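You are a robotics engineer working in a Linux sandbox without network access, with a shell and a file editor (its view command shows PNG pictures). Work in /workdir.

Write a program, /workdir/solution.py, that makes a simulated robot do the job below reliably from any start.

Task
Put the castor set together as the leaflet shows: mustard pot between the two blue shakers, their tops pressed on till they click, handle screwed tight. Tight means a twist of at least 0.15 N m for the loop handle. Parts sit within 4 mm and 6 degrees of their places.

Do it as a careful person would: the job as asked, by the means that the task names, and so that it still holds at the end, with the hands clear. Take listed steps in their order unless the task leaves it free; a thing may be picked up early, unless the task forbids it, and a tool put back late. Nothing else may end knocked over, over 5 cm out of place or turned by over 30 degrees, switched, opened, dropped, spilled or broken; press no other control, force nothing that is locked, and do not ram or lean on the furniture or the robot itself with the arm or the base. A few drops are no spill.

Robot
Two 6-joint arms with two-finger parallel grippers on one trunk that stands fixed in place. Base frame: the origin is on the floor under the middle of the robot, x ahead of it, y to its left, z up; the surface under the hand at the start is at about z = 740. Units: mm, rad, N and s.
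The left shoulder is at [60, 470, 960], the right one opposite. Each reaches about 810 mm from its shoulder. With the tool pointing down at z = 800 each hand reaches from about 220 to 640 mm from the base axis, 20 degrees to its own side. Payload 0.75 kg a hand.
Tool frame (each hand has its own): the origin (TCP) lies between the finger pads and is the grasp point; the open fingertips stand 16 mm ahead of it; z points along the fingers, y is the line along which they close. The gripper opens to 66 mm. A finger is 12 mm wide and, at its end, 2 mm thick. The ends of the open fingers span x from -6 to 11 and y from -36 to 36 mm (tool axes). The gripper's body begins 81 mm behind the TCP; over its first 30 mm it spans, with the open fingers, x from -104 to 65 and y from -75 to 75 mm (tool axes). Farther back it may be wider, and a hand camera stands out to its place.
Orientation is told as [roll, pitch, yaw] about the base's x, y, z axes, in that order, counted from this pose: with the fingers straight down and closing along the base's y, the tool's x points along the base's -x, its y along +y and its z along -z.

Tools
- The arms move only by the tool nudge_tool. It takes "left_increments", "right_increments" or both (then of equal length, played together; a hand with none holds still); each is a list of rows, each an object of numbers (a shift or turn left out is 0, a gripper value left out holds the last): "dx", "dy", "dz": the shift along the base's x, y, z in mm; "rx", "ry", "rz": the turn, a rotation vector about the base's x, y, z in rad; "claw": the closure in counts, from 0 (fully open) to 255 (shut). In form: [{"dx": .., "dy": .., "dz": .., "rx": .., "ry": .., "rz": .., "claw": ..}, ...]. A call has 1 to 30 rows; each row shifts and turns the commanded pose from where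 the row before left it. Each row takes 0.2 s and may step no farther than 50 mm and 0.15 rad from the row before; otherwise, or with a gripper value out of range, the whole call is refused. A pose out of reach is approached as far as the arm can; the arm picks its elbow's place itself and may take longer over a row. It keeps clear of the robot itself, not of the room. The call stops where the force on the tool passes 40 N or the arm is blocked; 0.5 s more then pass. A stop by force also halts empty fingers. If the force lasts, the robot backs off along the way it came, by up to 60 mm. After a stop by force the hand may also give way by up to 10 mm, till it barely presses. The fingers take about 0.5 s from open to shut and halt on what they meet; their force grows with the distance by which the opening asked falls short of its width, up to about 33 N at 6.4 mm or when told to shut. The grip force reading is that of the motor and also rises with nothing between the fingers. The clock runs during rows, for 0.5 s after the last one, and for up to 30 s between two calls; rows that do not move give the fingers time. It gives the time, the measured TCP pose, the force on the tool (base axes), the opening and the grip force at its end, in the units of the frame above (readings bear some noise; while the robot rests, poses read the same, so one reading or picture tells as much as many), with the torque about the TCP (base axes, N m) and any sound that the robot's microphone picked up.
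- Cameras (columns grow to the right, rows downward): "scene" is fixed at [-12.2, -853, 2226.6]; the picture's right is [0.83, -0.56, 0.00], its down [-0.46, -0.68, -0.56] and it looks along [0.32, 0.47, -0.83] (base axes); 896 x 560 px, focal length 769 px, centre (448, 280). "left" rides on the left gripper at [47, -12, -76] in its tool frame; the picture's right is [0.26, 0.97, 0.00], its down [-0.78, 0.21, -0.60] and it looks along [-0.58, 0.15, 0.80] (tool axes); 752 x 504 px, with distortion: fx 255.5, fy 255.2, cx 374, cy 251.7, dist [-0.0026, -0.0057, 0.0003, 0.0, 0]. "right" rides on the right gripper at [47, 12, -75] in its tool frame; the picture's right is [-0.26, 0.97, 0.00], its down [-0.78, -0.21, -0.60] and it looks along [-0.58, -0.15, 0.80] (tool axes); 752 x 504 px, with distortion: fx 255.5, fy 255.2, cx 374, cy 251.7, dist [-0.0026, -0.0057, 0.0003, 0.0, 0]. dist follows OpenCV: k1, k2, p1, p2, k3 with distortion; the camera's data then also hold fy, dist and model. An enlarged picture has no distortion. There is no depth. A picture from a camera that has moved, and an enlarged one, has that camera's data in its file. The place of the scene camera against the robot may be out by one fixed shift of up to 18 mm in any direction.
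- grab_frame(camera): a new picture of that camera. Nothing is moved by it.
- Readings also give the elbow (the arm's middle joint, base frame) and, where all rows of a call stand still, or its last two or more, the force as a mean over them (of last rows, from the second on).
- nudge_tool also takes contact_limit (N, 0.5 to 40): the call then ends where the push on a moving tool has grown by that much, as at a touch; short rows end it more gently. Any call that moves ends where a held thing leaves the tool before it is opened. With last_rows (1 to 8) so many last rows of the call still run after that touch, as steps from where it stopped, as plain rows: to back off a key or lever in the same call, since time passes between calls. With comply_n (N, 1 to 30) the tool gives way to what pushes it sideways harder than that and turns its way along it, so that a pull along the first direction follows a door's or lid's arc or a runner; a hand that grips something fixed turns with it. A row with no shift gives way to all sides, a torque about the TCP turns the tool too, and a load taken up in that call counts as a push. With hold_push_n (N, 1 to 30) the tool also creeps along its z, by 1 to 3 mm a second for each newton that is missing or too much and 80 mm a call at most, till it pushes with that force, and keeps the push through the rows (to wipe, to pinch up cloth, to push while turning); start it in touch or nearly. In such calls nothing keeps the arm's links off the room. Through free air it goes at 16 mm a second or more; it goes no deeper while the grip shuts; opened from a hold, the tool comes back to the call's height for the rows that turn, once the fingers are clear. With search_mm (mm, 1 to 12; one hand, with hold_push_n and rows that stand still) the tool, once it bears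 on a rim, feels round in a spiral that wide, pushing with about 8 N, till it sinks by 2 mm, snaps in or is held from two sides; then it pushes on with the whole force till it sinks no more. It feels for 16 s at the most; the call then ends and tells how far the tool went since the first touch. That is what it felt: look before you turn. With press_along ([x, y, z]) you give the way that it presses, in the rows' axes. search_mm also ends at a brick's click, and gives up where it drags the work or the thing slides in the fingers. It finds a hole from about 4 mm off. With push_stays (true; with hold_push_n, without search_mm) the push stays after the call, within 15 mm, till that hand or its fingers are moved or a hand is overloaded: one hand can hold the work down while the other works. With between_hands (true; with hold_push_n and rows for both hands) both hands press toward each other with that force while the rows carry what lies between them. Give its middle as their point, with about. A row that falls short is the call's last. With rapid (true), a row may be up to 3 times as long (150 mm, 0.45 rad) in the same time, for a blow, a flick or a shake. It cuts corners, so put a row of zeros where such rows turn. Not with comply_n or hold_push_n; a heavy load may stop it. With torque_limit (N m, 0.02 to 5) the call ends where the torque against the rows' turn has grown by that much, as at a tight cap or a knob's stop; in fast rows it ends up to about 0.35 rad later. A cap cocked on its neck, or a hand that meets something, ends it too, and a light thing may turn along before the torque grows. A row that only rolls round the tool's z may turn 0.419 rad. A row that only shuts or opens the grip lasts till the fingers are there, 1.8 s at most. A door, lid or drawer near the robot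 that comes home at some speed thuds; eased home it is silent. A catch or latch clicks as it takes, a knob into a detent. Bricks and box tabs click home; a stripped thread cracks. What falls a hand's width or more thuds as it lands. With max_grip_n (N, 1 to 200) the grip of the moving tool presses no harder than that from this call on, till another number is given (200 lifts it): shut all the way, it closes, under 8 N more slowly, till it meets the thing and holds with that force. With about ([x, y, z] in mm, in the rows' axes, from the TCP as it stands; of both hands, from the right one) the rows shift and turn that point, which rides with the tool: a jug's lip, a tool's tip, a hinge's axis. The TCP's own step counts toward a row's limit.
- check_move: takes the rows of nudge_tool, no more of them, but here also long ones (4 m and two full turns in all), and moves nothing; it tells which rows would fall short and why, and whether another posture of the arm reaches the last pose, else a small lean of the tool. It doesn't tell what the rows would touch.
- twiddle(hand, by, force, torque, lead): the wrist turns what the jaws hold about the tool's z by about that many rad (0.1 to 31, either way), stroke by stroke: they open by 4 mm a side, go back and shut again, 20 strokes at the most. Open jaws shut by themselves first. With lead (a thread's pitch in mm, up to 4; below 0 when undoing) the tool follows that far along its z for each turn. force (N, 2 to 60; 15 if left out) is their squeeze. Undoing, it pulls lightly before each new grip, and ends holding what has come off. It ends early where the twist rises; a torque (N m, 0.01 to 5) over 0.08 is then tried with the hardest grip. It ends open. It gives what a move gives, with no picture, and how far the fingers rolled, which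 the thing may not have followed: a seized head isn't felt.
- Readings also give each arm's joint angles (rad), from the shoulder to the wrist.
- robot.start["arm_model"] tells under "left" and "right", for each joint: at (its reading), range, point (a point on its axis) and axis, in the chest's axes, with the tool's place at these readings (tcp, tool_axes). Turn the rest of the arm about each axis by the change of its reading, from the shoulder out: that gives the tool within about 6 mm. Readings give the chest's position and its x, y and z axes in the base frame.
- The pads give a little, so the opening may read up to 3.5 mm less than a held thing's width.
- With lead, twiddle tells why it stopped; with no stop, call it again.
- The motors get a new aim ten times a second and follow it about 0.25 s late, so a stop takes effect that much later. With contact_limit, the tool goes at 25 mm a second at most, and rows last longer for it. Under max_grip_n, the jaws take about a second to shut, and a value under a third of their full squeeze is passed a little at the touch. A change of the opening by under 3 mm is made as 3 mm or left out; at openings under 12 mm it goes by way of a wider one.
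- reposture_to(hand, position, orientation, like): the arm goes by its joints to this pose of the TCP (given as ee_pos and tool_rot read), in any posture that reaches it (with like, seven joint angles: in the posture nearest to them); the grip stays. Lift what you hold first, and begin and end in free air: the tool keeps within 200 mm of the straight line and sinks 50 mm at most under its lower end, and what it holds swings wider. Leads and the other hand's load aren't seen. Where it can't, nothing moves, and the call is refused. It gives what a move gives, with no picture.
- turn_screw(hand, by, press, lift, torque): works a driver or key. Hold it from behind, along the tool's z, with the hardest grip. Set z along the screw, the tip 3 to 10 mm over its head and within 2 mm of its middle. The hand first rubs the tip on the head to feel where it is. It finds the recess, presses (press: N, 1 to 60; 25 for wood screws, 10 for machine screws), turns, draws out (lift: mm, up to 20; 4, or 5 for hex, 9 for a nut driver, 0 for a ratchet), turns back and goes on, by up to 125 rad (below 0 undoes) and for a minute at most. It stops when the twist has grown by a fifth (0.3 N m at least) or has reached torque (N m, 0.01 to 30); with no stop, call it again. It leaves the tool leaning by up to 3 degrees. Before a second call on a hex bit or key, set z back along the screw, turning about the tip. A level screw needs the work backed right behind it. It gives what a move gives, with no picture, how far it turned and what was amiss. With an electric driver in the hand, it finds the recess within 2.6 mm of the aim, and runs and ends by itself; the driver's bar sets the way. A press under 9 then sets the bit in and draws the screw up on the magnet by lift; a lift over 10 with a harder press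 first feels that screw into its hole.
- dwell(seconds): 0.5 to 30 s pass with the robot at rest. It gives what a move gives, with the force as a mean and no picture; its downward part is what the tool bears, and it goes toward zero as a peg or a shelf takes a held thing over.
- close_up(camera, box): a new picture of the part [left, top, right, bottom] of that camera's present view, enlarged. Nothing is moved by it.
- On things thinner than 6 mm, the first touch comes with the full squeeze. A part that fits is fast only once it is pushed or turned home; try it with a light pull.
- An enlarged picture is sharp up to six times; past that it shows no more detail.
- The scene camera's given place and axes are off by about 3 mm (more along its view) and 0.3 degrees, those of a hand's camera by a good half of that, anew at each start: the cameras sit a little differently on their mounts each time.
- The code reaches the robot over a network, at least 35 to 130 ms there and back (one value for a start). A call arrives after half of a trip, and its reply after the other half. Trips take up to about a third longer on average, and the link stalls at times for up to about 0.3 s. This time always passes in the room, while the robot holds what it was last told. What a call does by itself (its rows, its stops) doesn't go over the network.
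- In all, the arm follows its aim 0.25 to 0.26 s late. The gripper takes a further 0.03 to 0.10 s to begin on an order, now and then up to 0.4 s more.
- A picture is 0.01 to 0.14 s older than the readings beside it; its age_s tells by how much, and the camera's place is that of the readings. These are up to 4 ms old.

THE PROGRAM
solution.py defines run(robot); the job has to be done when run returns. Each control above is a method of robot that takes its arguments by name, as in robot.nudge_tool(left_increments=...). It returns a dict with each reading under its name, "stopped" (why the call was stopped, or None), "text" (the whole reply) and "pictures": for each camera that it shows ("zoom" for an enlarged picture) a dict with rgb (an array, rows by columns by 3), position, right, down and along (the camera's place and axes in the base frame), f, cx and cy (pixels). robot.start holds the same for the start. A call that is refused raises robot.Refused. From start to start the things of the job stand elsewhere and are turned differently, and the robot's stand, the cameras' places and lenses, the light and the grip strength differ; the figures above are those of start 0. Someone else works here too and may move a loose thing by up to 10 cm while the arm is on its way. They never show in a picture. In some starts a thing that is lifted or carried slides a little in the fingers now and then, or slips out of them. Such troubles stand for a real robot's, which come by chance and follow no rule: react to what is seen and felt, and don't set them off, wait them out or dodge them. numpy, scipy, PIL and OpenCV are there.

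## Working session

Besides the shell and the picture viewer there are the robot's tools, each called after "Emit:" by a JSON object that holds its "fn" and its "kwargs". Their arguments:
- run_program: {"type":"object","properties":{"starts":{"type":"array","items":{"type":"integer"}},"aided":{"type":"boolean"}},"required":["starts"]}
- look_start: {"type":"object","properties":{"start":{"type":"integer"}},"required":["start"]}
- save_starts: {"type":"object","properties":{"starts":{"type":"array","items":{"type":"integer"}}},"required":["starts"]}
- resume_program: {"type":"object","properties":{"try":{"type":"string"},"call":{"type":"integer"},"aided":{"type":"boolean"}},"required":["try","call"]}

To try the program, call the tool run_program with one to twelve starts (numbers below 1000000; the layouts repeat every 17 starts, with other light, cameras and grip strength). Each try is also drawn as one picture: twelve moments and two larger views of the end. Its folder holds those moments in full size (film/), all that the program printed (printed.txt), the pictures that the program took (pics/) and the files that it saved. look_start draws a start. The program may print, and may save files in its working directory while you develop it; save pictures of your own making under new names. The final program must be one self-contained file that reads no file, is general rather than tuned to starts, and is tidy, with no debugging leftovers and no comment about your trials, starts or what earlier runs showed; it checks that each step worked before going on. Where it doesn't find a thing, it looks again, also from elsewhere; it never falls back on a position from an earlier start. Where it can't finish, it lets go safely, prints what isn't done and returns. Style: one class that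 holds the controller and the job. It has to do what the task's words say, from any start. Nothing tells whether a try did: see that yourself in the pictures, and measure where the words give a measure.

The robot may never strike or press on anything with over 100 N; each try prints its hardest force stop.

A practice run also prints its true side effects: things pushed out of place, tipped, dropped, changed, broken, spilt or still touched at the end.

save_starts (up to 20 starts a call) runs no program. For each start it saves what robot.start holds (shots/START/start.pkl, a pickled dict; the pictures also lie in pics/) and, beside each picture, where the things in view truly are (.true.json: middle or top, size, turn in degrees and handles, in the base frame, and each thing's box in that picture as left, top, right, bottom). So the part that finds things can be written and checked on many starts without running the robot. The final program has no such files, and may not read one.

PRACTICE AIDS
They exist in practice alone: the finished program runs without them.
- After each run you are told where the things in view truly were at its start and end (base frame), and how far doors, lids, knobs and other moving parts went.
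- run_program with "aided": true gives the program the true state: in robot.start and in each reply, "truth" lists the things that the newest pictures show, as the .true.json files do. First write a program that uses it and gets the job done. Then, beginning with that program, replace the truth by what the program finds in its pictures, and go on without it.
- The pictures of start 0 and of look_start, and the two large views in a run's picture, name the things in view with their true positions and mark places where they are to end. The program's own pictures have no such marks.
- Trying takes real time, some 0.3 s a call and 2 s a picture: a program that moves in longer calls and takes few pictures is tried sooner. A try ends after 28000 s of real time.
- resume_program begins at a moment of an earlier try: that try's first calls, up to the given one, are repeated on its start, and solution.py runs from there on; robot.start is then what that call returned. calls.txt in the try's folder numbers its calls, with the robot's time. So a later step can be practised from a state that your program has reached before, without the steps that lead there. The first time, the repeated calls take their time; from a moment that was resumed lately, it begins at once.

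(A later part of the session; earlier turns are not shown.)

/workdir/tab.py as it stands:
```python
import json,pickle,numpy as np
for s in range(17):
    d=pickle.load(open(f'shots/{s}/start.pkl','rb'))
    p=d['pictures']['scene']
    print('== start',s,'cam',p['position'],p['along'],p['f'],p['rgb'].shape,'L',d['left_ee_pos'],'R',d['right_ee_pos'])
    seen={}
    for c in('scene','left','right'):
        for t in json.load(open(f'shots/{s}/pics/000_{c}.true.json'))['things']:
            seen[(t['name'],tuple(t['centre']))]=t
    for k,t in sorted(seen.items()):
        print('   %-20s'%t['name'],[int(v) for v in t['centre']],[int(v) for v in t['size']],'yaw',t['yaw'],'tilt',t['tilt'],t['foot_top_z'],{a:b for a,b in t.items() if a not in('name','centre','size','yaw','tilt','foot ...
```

```bash
cd /workdir; python3 tab.py | tail -n +151; mkdir -p v; python3 -c "
from PIL import Image
for k in range(3):
    M=Image.new('RGB',(896*2,560*3))
    for i in range(6):
        s=k*6+i
        if s>16: break
        M.paste(Image.open(f'shots/{s}/pics/000_scene.png'),((i%2)*896,(i//2)*560))
    M.save(f'v/scenes{k}.png')
"
```

```text
== start 10 cam [ 105.  1035.1 1584.5] [ 0.2747 -0.7735 -0.5712] 769.3 (560, 896, 3) L [335.8, 112.8, 1044.6] R [368.7, -198.1, 1039.1]
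   blue shaker          [527, -188, 786] [39, 39, 74] yaw -89.0 tilt 0 [749.0, 823.0] 
   blue shaker          [532, -99, 786] [39, 39, 74] yaw 9.0 tilt 0 [749.0, 823.0] 
   castor stand         [513, 27, 787] [170, 170, 77] yaw -89.0 tilt 0 [749.0, 826.0] 
   glass stopper        [537, -306, 769] [19, 19, 40] yaw 106.0 tilt 0 [749.0, 789.0] 
   glass stopper        [575, -384, 769] [19, 19, 40] yaw 117.0 tilt 0 [749.0, 789.0] 
   loop handle          [501, 411, 756] [46, 22, 113] yaw 20.0 tilt 93 [742.0, 769.0] 
   mustard lid          [469, -297, 765] [38, 38, 32] yaw -28.0 tilt 0 [749.0, 781.0] 
   purple felt board    [523, 27, 752] [840, 260, 25] yaw -89.0 tilt 0 [740.0, 765.0] 
   red cruet            [629, -351, 795] [39, 39, 93] yaw 133.0 tilt 0 [749.0, 842.0] 
   red cruet            [711, -143, 777] [39, 39, 93] yaw -77.0 tilt 64 [732.0, 821.0] 
   ring frame           [503, 268, 761] [154, 151, 24] yaw 45.0 tilt 0 [749.0, 773.0] 
   shaker top           [456, -119, 760] [30, 29, 23] yaw -89.0 tilt 0 [749.0, 772.0] 
   shaker top           [457, -189, 760] [30, 29, 23] yaw -89.0 tilt 0 [749.0, 772.0] 
   yellow mustard pot   [604, -266, 778] [39, 39, 58] yaw -89.0 tilt 0 [749.0, 807.0] 
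== start 11 cam [ 188.1  493.3 1615.6] [ 0.3138 -0.5277 -0.7893] 571.8 (560, 896, 3) L [270.1, 105.9, 1071.7] R [310.3, -170.7, 1073.6]
   blue shaker          [543, -93, 786] [39, 39, 74] yaw -89.0 tilt 0 [749.0, 823.0] 
   blue shaker          [545, -163, 786] [39, 39, 74] yaw -89.0 tilt 0 [749.0, 823.0] 
   castor stand         [413, 50, 787] [170, 170, 77] yaw -19.0 tilt 0 [749.0, 826.0] 
   glass stopper        [608, -367, 769] [19, 19, 40] yaw -142.0 tilt 0 [749.0, 789.0] 
   glass stopper        [649, -167, 769] [19, 19, 40] yaw -56.0 tilt 0 [749.0, 789.0] 
   loop handle          [543, 378, 757] [46, 22, 113] yaw 83.0 tilt 94 [741.0, 773.0] 
   mustard lid          [689, -240, 760] [38, 38, 32] yaw 19.0 tilt 31 [734.0, 786.0] 
   purple felt board    [541, 52, 752] [840, 260, 25] yaw -89.0 tilt 0 [740.0, 765.0] 
   red cruet            [589, 29, 795] [39, 39, 93] yaw 163.0 tilt 0 [749.0, 842.0] 
   red cruet            [718, 161, 782] [39, 39, 93] yaw 2.0 tilt 54 [738.0, 825.0] 
   ring frame           [533, 251, 761] [154, 151, 24] yaw -89.0 tilt 0 [749.0, 773.0] 
   shaker top           [473, -94, 760] [30, 29, 23] yaw -89.0 tilt 0 [749.0, 772.0] 
   shaker top           [485, -173, 760] [30, 29, 23] yaw 152.0 tilt 0 [749.0, 772.0] 
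   yellow mustard pot   [609, -262, 778] [39, 39, 58] yaw 85.0 tilt 0 [749.0, 807.0] 
== start 12 cam [   4.1 -756.1 1876. ] [ 0.3438  0.5138 -0.7861] 769.3 (560, 896, 3) L [377.8, 180.1, 992.6] R [320.9, -149.8, 1033.4]
   blue shaker          [540, -166, 786] [39, 39, 74] yaw -91.0 tilt 0 [749.0, 823.0] 
   blue shaker          [541, -96, 786] [39, 39, 74] yaw -91.0 tilt 0 [749.0, 823.0] 
   castor stand         [534, 49, 787] [170, 170, 77] yaw -91.0 tilt 0 [749.0, 826.0] 
   glass stopper        [428, -154, 769] [19, 19, 40] yaw -12.0 tilt 0 [749.0, 789.0] 
   glass stopper        [555, -301, 769] [19, 19, 40] yaw 138.0 tilt 0 [749.0, 789.0] 
   loop handle          [536, 440, 757] [46, 22, 113] yaw -58.0 tilt 94 [741.0, 773.0] 
   mustard lid          [405, -398, 756] [38, 38, 32] yaw -92.0 tilt 0 [740.0, 772.0] 
   purple felt board    [544, 49, 752] [840, 260, 25] yaw -91.0 tilt 0 [740.0, 765.0] 
   red cruet            [355, 82, 760] [39, 39, 93] yaw 85.0 tilt 90 [733.0, 786.0] 
   red cruet            [715, -121, 781] [39, 39, 93] yaw 144.0 tilt 55 [734.0, 829.0] 
   ring frame           [514, 274, 761] [154, 151, 24] yaw 172.0 tilt 0 [749.0, 773.0] 
   shaker top           [470, -165, 760] [30, 29, 23] yaw -91.0 tilt 0 [749.0, 772.0] 
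   shaker top           [471, -95, 760] [30, 29, 23] yaw -91.0 tilt 0 [749.0, 772.0] 
   yellow mustard pot   [629, -232, 778] [39, 39, 58] yaw 135.0 tilt 0 [749.0, 807.0] 
== start 13 cam [ 138.5  997.7 1599.6] [ 0.2794 -0.7551 -0.5931] 769.3 (560, 896, 3) L [276.2, 90.4, 1079.6] R [401.5, -257.4, 1016.1]
   blue shaker          [526, -167, 786] [39, 39, 74] yaw -86.0 tilt 0 [749.0, 823.0] 
   blue shaker          [531, -237, 786] [39, 39, 74] yaw -86.0 tilt 0 [749.0, 823.0] 
   castor stand         [506, -23, 787] [170, 170, 77] yaw -86.0 tilt 0 [749.0, 826.0] 
   glass stopper        [499, -299, 769] [19, 19, 40] yaw -59.0 tilt 0 [749.0, 789.0] 
   glass stopper        [527, -438, 769] [19, 19, 40] yaw -175.0 tilt 0 [749.0, 789.0] 
   loop handle          [489, 403, 753] [46, 22, 113] yaw 77.0 tilt 87 [734.0, 772.0] 
   mustard lid          [635, -405, 765] [38, 38, 32] yaw 16.0 tilt 0 [749.0, 781.0] 
   purple felt board    [516, -23, 752] [840, 260, 25] yaw -86.0 tilt 0 [740.0, 765.0] 
   red cruet            [629, -157, 795] [39, 39, 93] yaw 69.0 tilt 0 [749.0, 842.0] 
   red cruet            [690, 127, 778] [39, 39, 93] yaw -78.0 tilt 61 [734.0, 822.0] 
   ring frame           [511, 224, 761] [154, 151, 24] yaw 179.0 tilt 0 [749.0, 773.0] 
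   shaker top           [461, -242, 760] [30, 29, 23] yaw -86.0 tilt 0 [749.0, 772.0] 
   shaker top           [463, -162, 760] [30, 29, 23] yaw -71.0 tilt 0 [749.0, 772.0] 
   yellow mustard pot   [597, -329, 778] [39, 39, 58] yaw 79.0 tilt 0 [749.0, 807.0] 
== start 14 cam [  33.2 -913.7 1634. ] [ 0.3755  0.6827 -0.6268] 769.3 (560, 896, 3) L [375.8, 183.6, 994.6] R [333.9, -118.2, 1034.3]
   blue shaker          [527, -140, 786] [39, 39, 74] yaw -94.0 tilt 0 [749.0, 823.0] 
   blue shaker          [532, -70, 786] [39, 39, 74] yaw -94.0 tilt 0 [749.0, 823.0] 
   castor stand         [531, 75, 787] [170, 170, 77] yaw -94.0 tilt 0 [749.0, 826.0] 
   glass stopper        [529, -385, 749] [19, 19, 40] yaw -5.0 tilt 89 [735.0, 763.0] 
   glass stopper        [564, -307, 769] [19, 19, 40] yaw -18.0 tilt 0 [749.0, 789.0] 
   loop handle          [576, 449, 757] [46, 22, 113] yaw -24.0 tilt 94 [741.0, 773.0] 
   mustard lid          [625, -317, 765] [38, 38, 32] yaw 123.0 tilt 0 [749.0, 781.0] 
   purple felt board    [541, 75, 752] [840, 260, 25] yaw -94.0 tilt 0 [740.0, 765.0] 
   red cruet            [538, -205, 795] [39, 39, 93] yaw 166.0 tilt 0 [749.0, 842.0] 
   red cruet            [651, -151, 795] [39, 39, 93] yaw -126.0 tilt 0 [749.0, 842.0] 
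   ring frame           [557, 273, 761] [154, 151, 24] yaw -91.0 tilt 0 [749.0, 773.0] 
   shaker top           [458, -135, 760] [30, 29, 23] yaw -94.0 tilt 0 [749.0, 772.0] 
   shaker top           [473, -53, 760] [30, 29, 23] yaw -128.0 tilt 0 [749.0, 772.0] 
   yellow mustard pot   [597, -224, 778] [39, 39, 58] yaw -94.0 tilt 0 [749.0, 807.0] 
== start 15 cam [-290.6 -878.4 1812.1] [ 0.5532  0.4556 -0.6974] 769.3 (560, 896, 3) L [289.0, 26.0, 1048.0] R [355.3, -301.3, 1036.0]
   blue shaker          [547, -375, 786] [39, 39, 74] yaw -91.0 tilt 0 [749.0, 823.0] 
   blue shaker          [548, -305, 786] [39, 39, 74] yaw -91.0 tilt 0 [749.0, 823.0] 
   castor stand         [516, -177, 787] [170, 170, 77] yaw -7.0 tilt 0 [749.0, 826.0] 
   glass stopper        [474, -659, 749] [19, 19, 40] yaw -22.0 tilt 89 [735.0, 763.0] 
   glass stopper        [644, -306, 769] [19, 19, 40] yaw -73.0 tilt 0 [749.0, 789.0] 
   loop handle          [565, 266, 755] [46, 22, 113] yaw 133.0 tilt 96 [730.0, 780.0] 
   mustard lid          [404, -323, 760] [38, 38, 32] yaw 133.0 tilt 28 [733.0, 786.0] 
   purple felt board    [551, -160, 752] [840, 260, 25] yaw -91.0 tilt 0 [740.0, 765.0] 
   red cruet            [449, -432, 795] [39, 39, 93] yaw 14.0 tilt 0 [749.0, 842.0] 
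   red cruet            [672, -163, 795] [39, 39, 93] yaw -83.0 tilt 0 [749.0, 842.0] 
   ring frame           [512, 56, 761] [154, 151, 24] yaw -4.0 tilt 0 [749.0, 773.0] 
   shaker top           [477, -373, 760] [30, 29, 23] yaw -91.0 tilt 0 [749.0, 772.0] 
   shaker top           [478, -303, 760] [30, 29, 23] yaw -91.0 tilt 0 [749.0, 772.0] 
   yellow mustard pot   [631, -461, 778] [39, 39, 58] yaw -108.0 tilt 0 [749.0, 807.0] 
== start 16 cam [ 226.   689.5 1362.6] [ 0.2955 -0.7556 -0.5846] 611.5 (560, 896, 3) L [344.9, 82.0, 991.5] R [402.6, -306.0, 1058.2]
   blue shaker          [502, -281, 786] [39, 39, 74] yaw -86.0 tilt 0 [749.0, 823.0] 
   blue shaker          [502, -200, 786] [39, 39, 74] yaw 6.0 tilt 0 [749.0, 823.0] 
   castor stand         [546, -65, 787] [170, 170, 77] yaw 85.0 tilt 0 [749.0, 826.0] 
   glass stopper        [552, -430, 769] [19, 19, 40] yaw -20.0 tilt 0 [749.0, 789.0] 
   glass stopper        [621, -203, 769] [19, 19, 40] yaw 22.0 tilt 0 [749.0, 789.0] 
   loop handle          [455, 313, 757] [46, 22, 113] yaw -147.0 tilt 95 [740.0, 773.0] 
   mustard lid          [602, -419, 765] [38, 38, 32] yaw 22.0 tilt 0 [749.0, 781.0] 
   purple felt board    [487, -66, 752] [840, 260, 25] yaw -86.0 tilt 0 [740.0, 765.0] 
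   red cruet            [492, -350, 795] [39, 39, 93] yaw -98.0 tilt 0 [749.0, 842.0] 
   red cruet            [622, -266, 795] [39, 39, 93] yaw -20.0 tilt 0 [749.0, 842.0] 
   ring frame           [468, 133, 761] [154, 151, 24] yaw -86.0 tilt 0 [749.0, 773.0] 
   shaker top           [409, -206, 760] [30, 29, 23] yaw 97.0 tilt 0 [749.0, 772.0] 
   shaker top           [432, -286, 760] [30, 29, 23] yaw -86.0 tilt 0 [749.0, 772.0] 
   yellow mustard pot   [582, -355, 778] [39, 39, 58] yaw -86.0 tilt 0 [749.0, 807.0] 
```

View /workdir/v/scenes0.png

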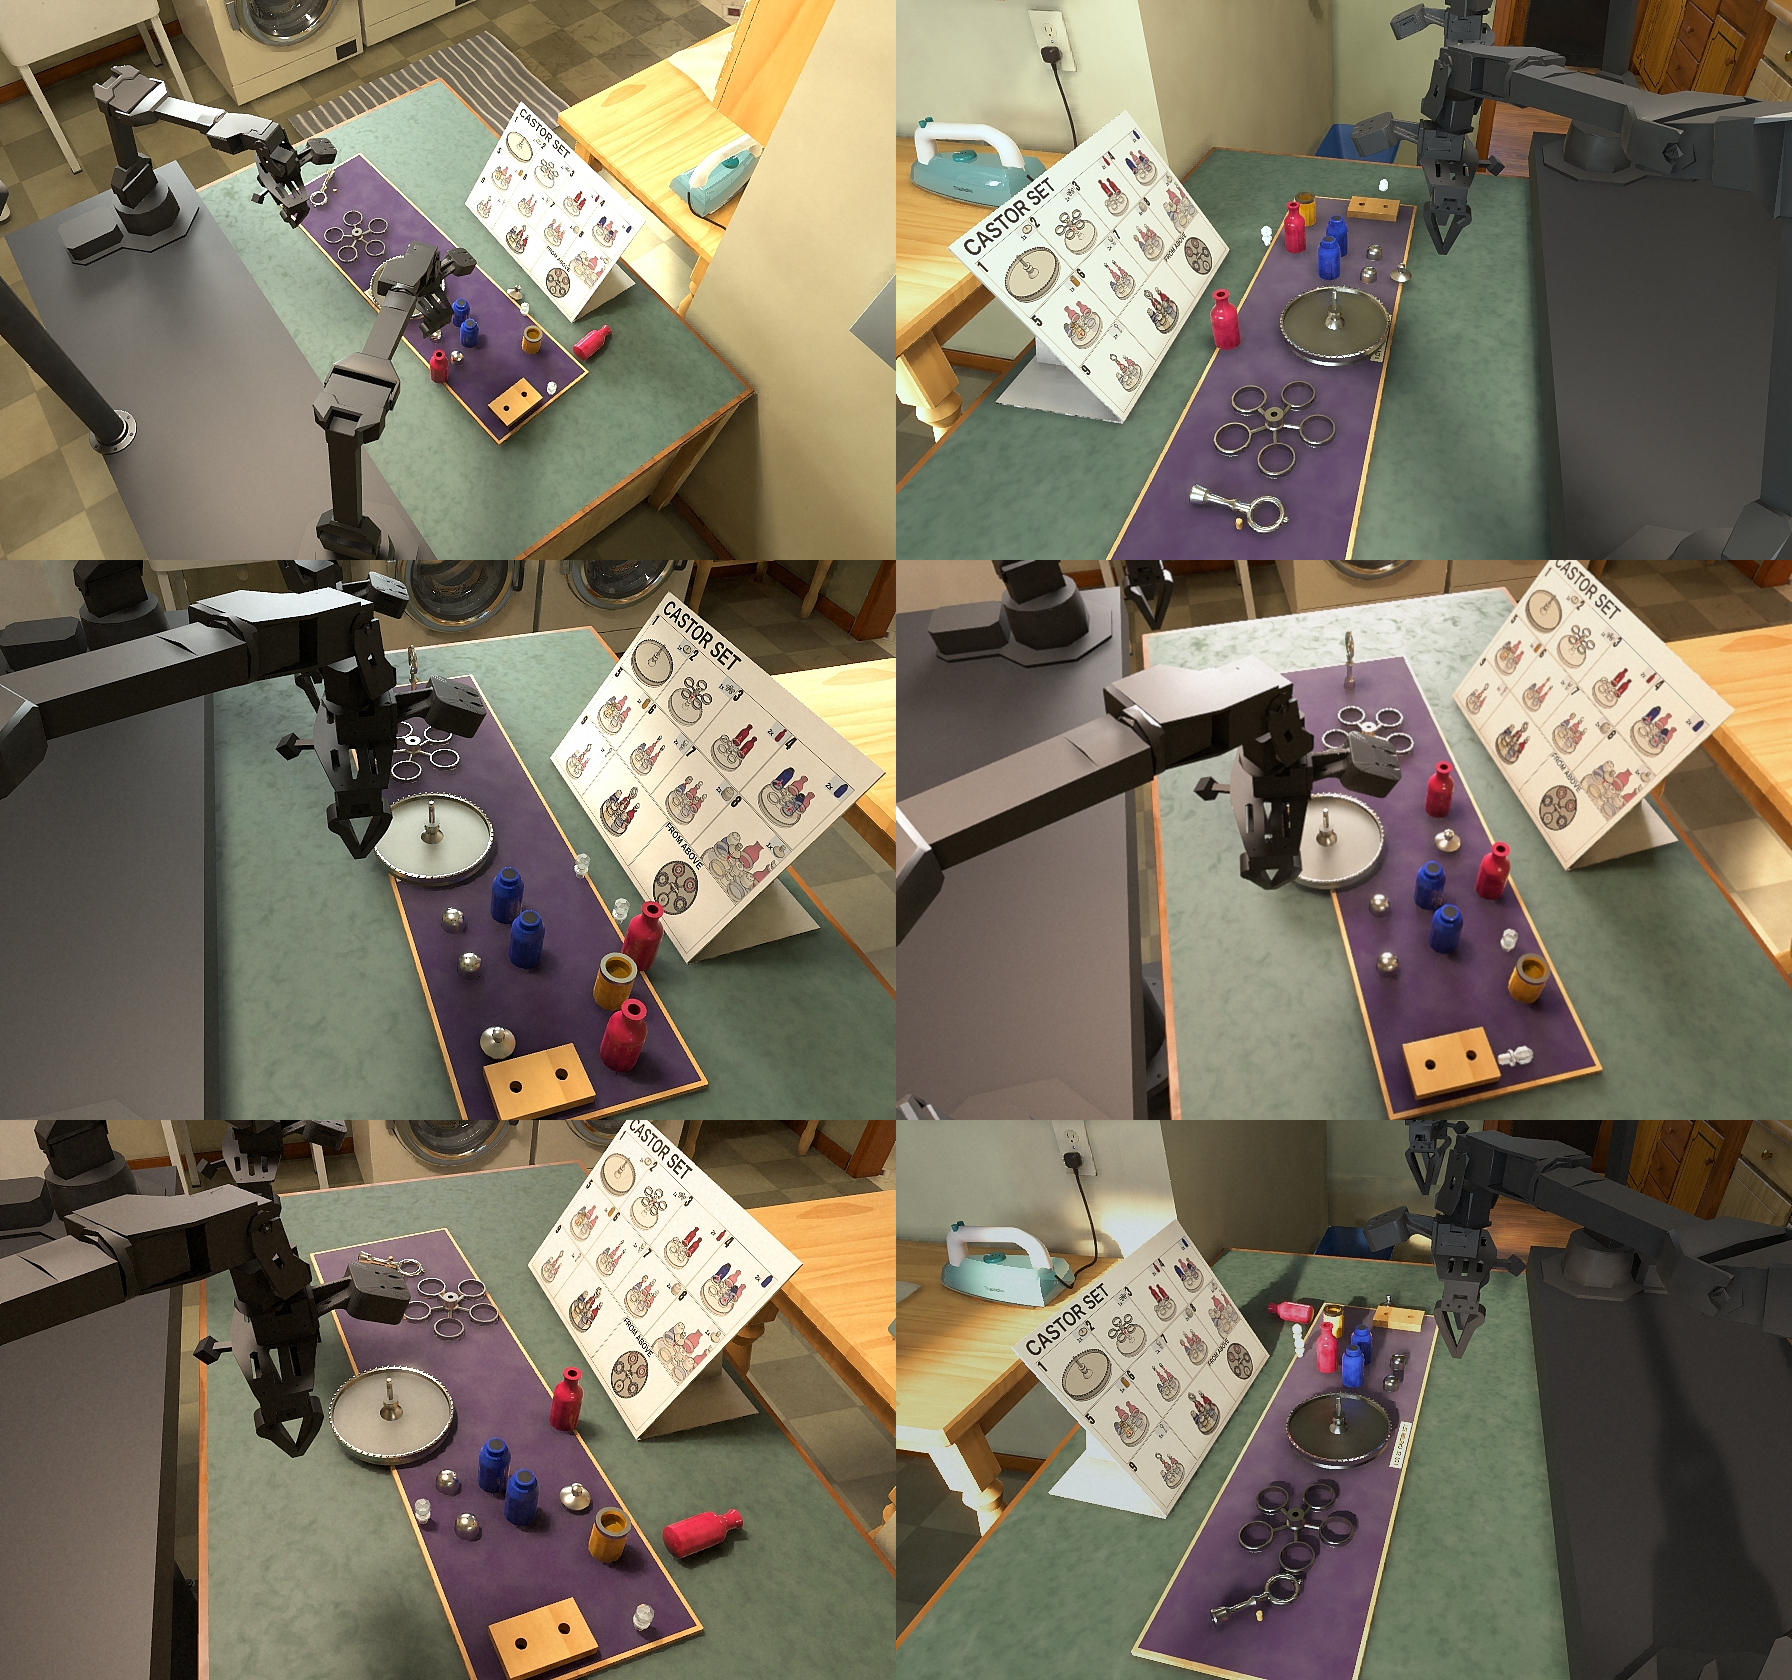

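View /workdir/v/scenes1.png

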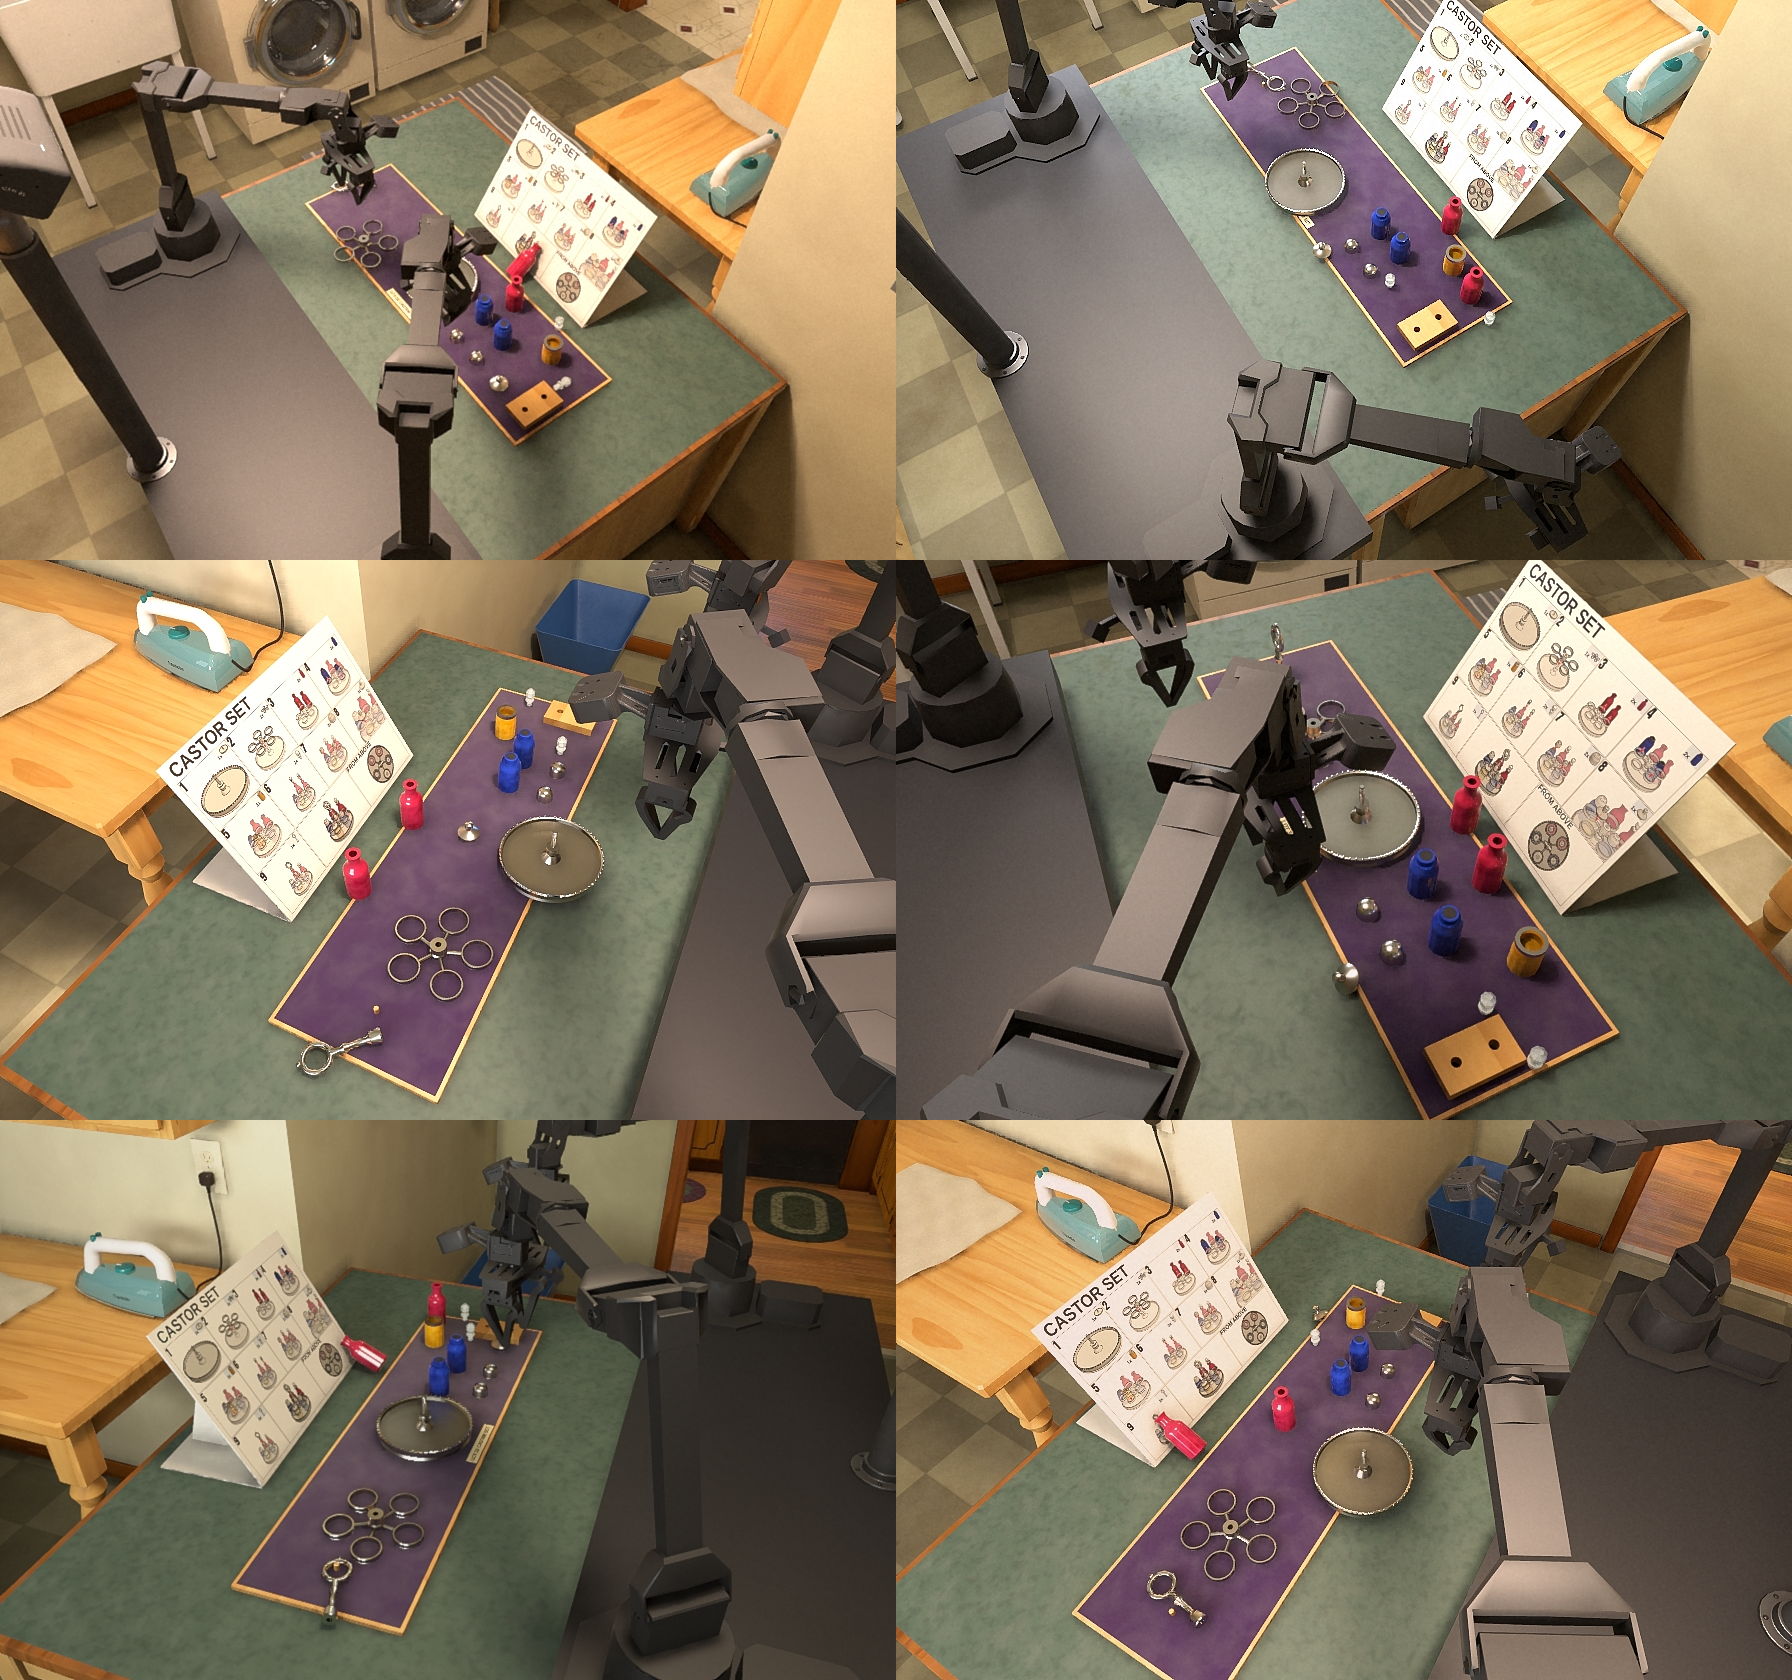

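View /workdir/v/scenes2.png

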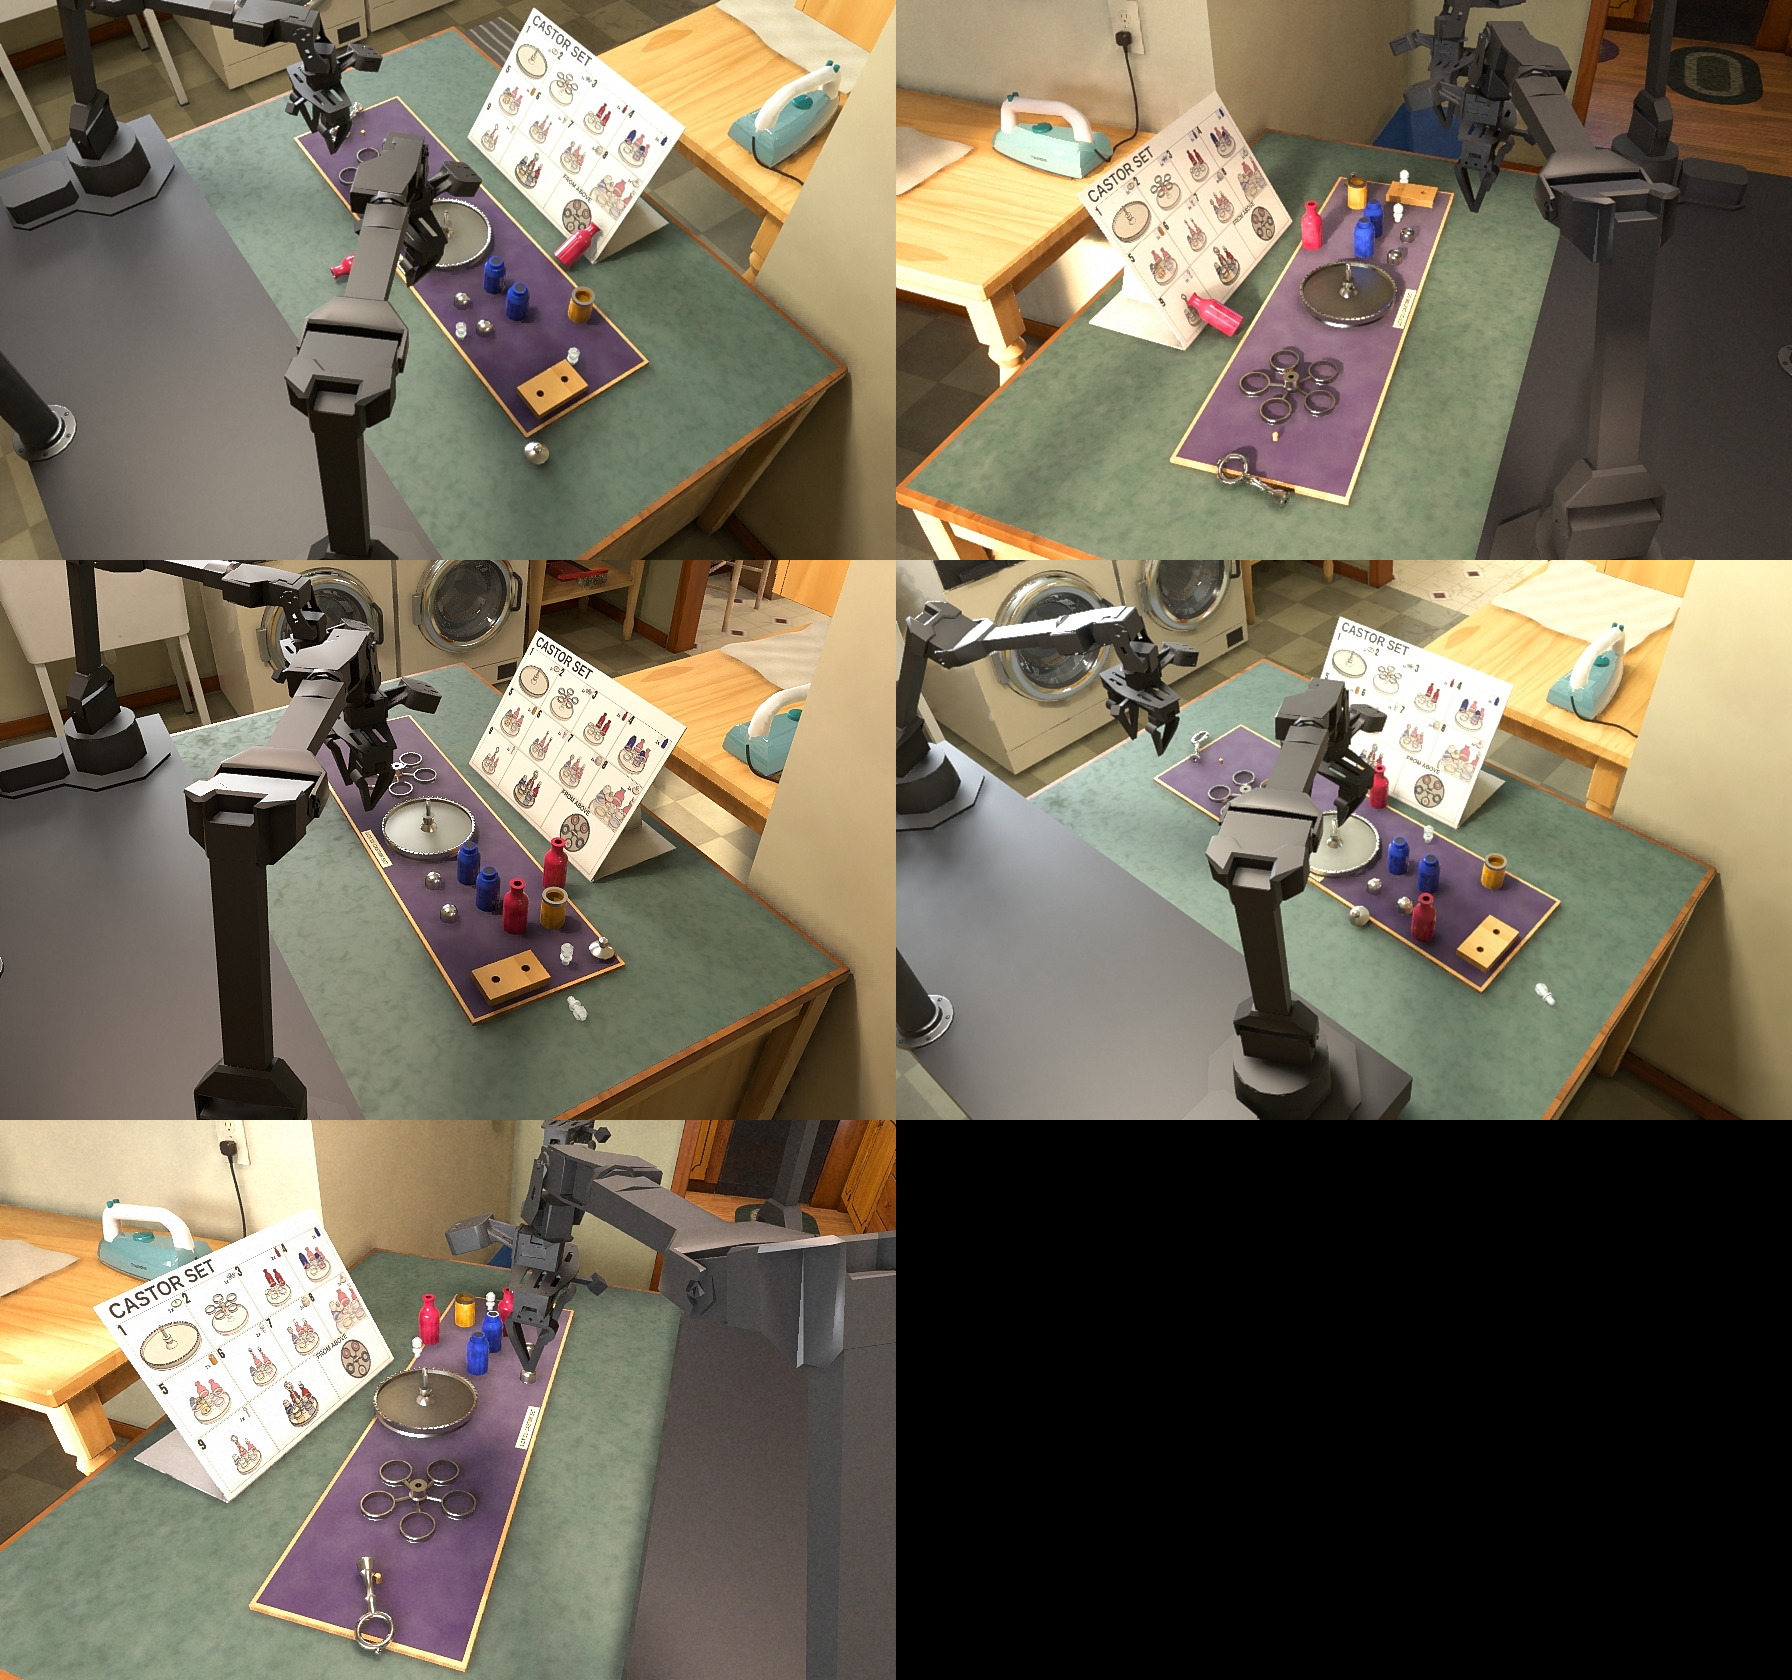

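```bash
cd /workdir; cat > solution.py <<'E'
import pickle
def run(robot):
    print([m for m in dir(robot) if not m.startswith('_')])
    for box in ([550,30,890,400],[620,70,770,200],[700,130,850,280],[560,130,710,280],[640,230,790,370],[370,215,510,335],[480,285,690,520],[425,330,555,510],[370,70,470,230]):
        r=robot.close_up(camera='scene',box=box)
        print({k:(v if k!='pictures' else {c:{a:(b if a!='rgb' else b.shape) for a,b in p.items()} for c,p in v.items()}) for k,v in r.items()})
    r=robot.nudge_tool(right_increments=[{'dz':10}])
    print({k:(v if k!='pictures' else {c:{a:(b if a!='rgb' else b.shape) for a,b in p.items()} for c,p in v.items()}) for k,v in r.items()})
    r=robot.grab_frame(camera='right')
    print({k:(v if k!='pictures' else {c:{a:(b if a!='rgb' else b.shape) for a,b in p.items()} for c,p in v.items()}) for k,v in r.items()})
    r=robot.close_up(camera='right',box=[200,100,500,300])
    print({k:(v if k!='pictures' else {c:{a:(b if a!='rgb' else b.shape) for a,b in p.items()} for c,p in v.items()}) for k,v in r.items()})
    r=robot.check_move(right_increments=[{'dx':300},{'dx':300},{'dz':-200}])
    print(r)
    r=robot.dwell(seconds=0.5)
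    print(r)
E
```

```text
(no output)
```

Emit:
{"fn": "run_program", "kwargs": {"starts": [2], "aided": true}}

```text
start 2: the program ran to its end; ended at 3 s after 14 calls; force stops 0; side effects: none; picture: runs/003_start2/film.png
truly, at the start (base frame, mm): castor stand middle [469.0, -32.0, 787.0], turned 11.0 degrees; ring frame middle [481.0, 180.0, 761.0], turned -95.0 degrees; red cruet middle [588.0, -397.0, 795.0], turned 62.0 degrees; glass stopper middle [647.0, -142.0, 769.0], turned -109.0 degrees; red cruet middle [663.0, -284.0, 795.0], turned -83.0 degrees; glass stopper middle [669.0, -219.0, 760.0], turned -147.0 degrees; blue shaker middle [531.0, -178.0, 786.0], turned -88.0 degrees; blue shaker middle [533.0, -248.0, 786.0], turned -88.0 degrees; yellow mustard pot middle [610.0, -326.0, 778.0], turned -88.0 degrees; mustard lid middle [466.0, -354.0, 765.0], turned -124.0 degrees; shaker top middle [461.0, -180.0, 760.0], turned -88.0 degrees; shaker top middle [463.0, -250.0, 760.0], turned -88.0 degrees; loop handle middle [517.0, 312.0, 805.0], turned -88.0 degrees; purple felt board middle [527.0, -33.0, 752.0], turned -88.0 degrees
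truly, at the end (base frame, mm): castor stand middle [469.0, -32.0, 787.0], turned 11.0 degrees; ring frame middle [481.0, 180.0, 761.0], turned -95.0 degrees; red cruet middle [588.0, -397.0, 795.0], turned 62.0 degrees; glass stopper middle [647.0, -142.0, 769.0], turned -109.0 degrees; red cruet middle [663.0, -284.0, 795.0], turned -83.0 degrees; glass stopper middle [669.0, -219.0, 760.0], turned -147.0 degrees; blue shaker middle [531.0, -178.0, 786.0], turned -88.0 degrees; blue shaker middle [533.0, -248.0, 786.0], turned -88.0 degrees; yellow mustard pot middle [610.0, -326.0, 778.0], turned -88.0 degrees; mustard lid middle [466.0, -354.0, 765.0], turned -124.0 degrees; shaker top middle [461.0, -180.0, 760.0], turned -88.0 degrees; shaker top middle [463.0, -250.0, 760.0], turned -88.0 degrees; loop handle middle [517.0, 312.0, 805.0], turned -88.0 degrees; purple felt board middle [527.0, -33.0, 752.0], turned -88.0 degrees
 'right_ee_pos': [354.1, -222.0, 997.4], 'right_tool_rot': [-0.012, 0.016, 0.002], 'right_contact_force': [-3.0, -2.6, -5.5], 'right_mean force': [-3.85, -2.31, -5.54], 'right_ft_torque': [0.14, -0.31, -0.02], 'right_width': 66.0, 'right_finger_force': 0.0, 'right_joint angles': [0.7, 0.115, 0.0, 1.637, 0.002, 1.41, 0.698], 'right_elbow': [131.8, -410.1, 1251.0], 'chest position': [0.0, 0.1, 959.9], 'chest axes': [[1.0, 0.0, 0.0], [0.0, 1.0, 0.0], [0.0, 0.0, 1.0]], 'truth': [{'name': 'castor stand', 'centre': [469.0, -32.0, 787.0], 'size': [170.0, 170.0, 77.0], 'yaw': 11.0, 'tilt': 0, 'foot_top_z': [749.0, 826.0]}, {'name': 'ring frame', 'centre': [481.0, 180.0, 761.0], 'size': [154.0, 151.0, 24.0], 'yaw': -95.0, 'tilt': 0, 'foot_top_z': [749.0, 773.0]}, {'name': 'red cruet', 'centre': [588.0, -397.0, 795.0], 'size': [39.0, 39.0, 93.0],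 'yaw': 62.0, 'tilt': 0, 'foot_top_z': [749.0, 842.0]}, {'name': 'glass stopper', 'centre': [647.0, -142.0, 769.0], 'size': [19.0, 19.0, 40.0], 'yaw': -109.0, 'tilt': 0, 'foot_top_z': [749.0, 789.0]}, {'name': 'red cruet', 'centre': [663.0, -284.0, 795.0], 'size': [39.0, 39.0, 93.0], 'yaw': -83.0, 'tilt': 0, 'foot_top_z': [749.0, 842.0]}, {'name': 'glass stopper', 'centre': [669.0, -219.0, 760.0], 'size': [19.0, 19.0, 40.0], 'yaw': -147.0, 'tilt': 0, 'foot_top_z': [740.0, 780.0]}, {'name': 'blue shaker', 'centre': [531.0, -178.0, 786.0], 'size': [39.0, 39.0, 74.0], 'yaw': -88.0, 'tilt': 0, 'foot_top_z': [749.0, 823.0]}, {'name': 'blue shaker', 'centre': [533.0, -248.0, 786.0], 'size': [39.0, 39.0, 74.0], 'yaw': -88.0, 'tilt': 0, 'foot_top_z': [749.0, 823.0]}, {'name': 'yellow mustard pot', 'centre': [610.0, -326.0, 778.0], 'size': [39.0, 39.0, 58.0], 'yaw': -88.0, 'tilt': 0, 'foot_top_z': [749.0, 807.0]}, {'name': 'mustard lid', 'centre': [466.0, -354.0, 765.0], 'size': [38.0, 38.0, 32.0], 'yaw': -124.0, 'tilt': 0, 'foot_top_z': [749.0, 781.0]}, {'name': 'shaker top', 'centre': [461.0, -180.0, 760.0], 'size': [30.0, 29.0, 23.0], 'yaw': -88.0, 'tilt': 0, 'foot_top_z': [749.0, 772.0]}, {'name': 'shaker top', 'centre': [463.0, -250.0, 760.0], 'size': [30.0, 29.0, 23.0], 'yaw': -88.0, 'tilt': 0, 'foot_top_z': [749.0, 772.0]}, {'name': 'loop handle', 'centre': [517.0, 312.0, 805.0], 'size': [46.0, 22.0, 113.0], 'yaw': -88.0, 'tilt': 0, 'foot_top_z': [749.0, 862.0]}, {'name': 'purple felt board', 'centre': [527.0, -33.0, 752.0], 'size': [840.0, 260.0, 25.0], 'yaw': -88.0, 'tilt': 0, 'foot_top_z': [740.0, 765.0]}], 'pictures': {}}
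```

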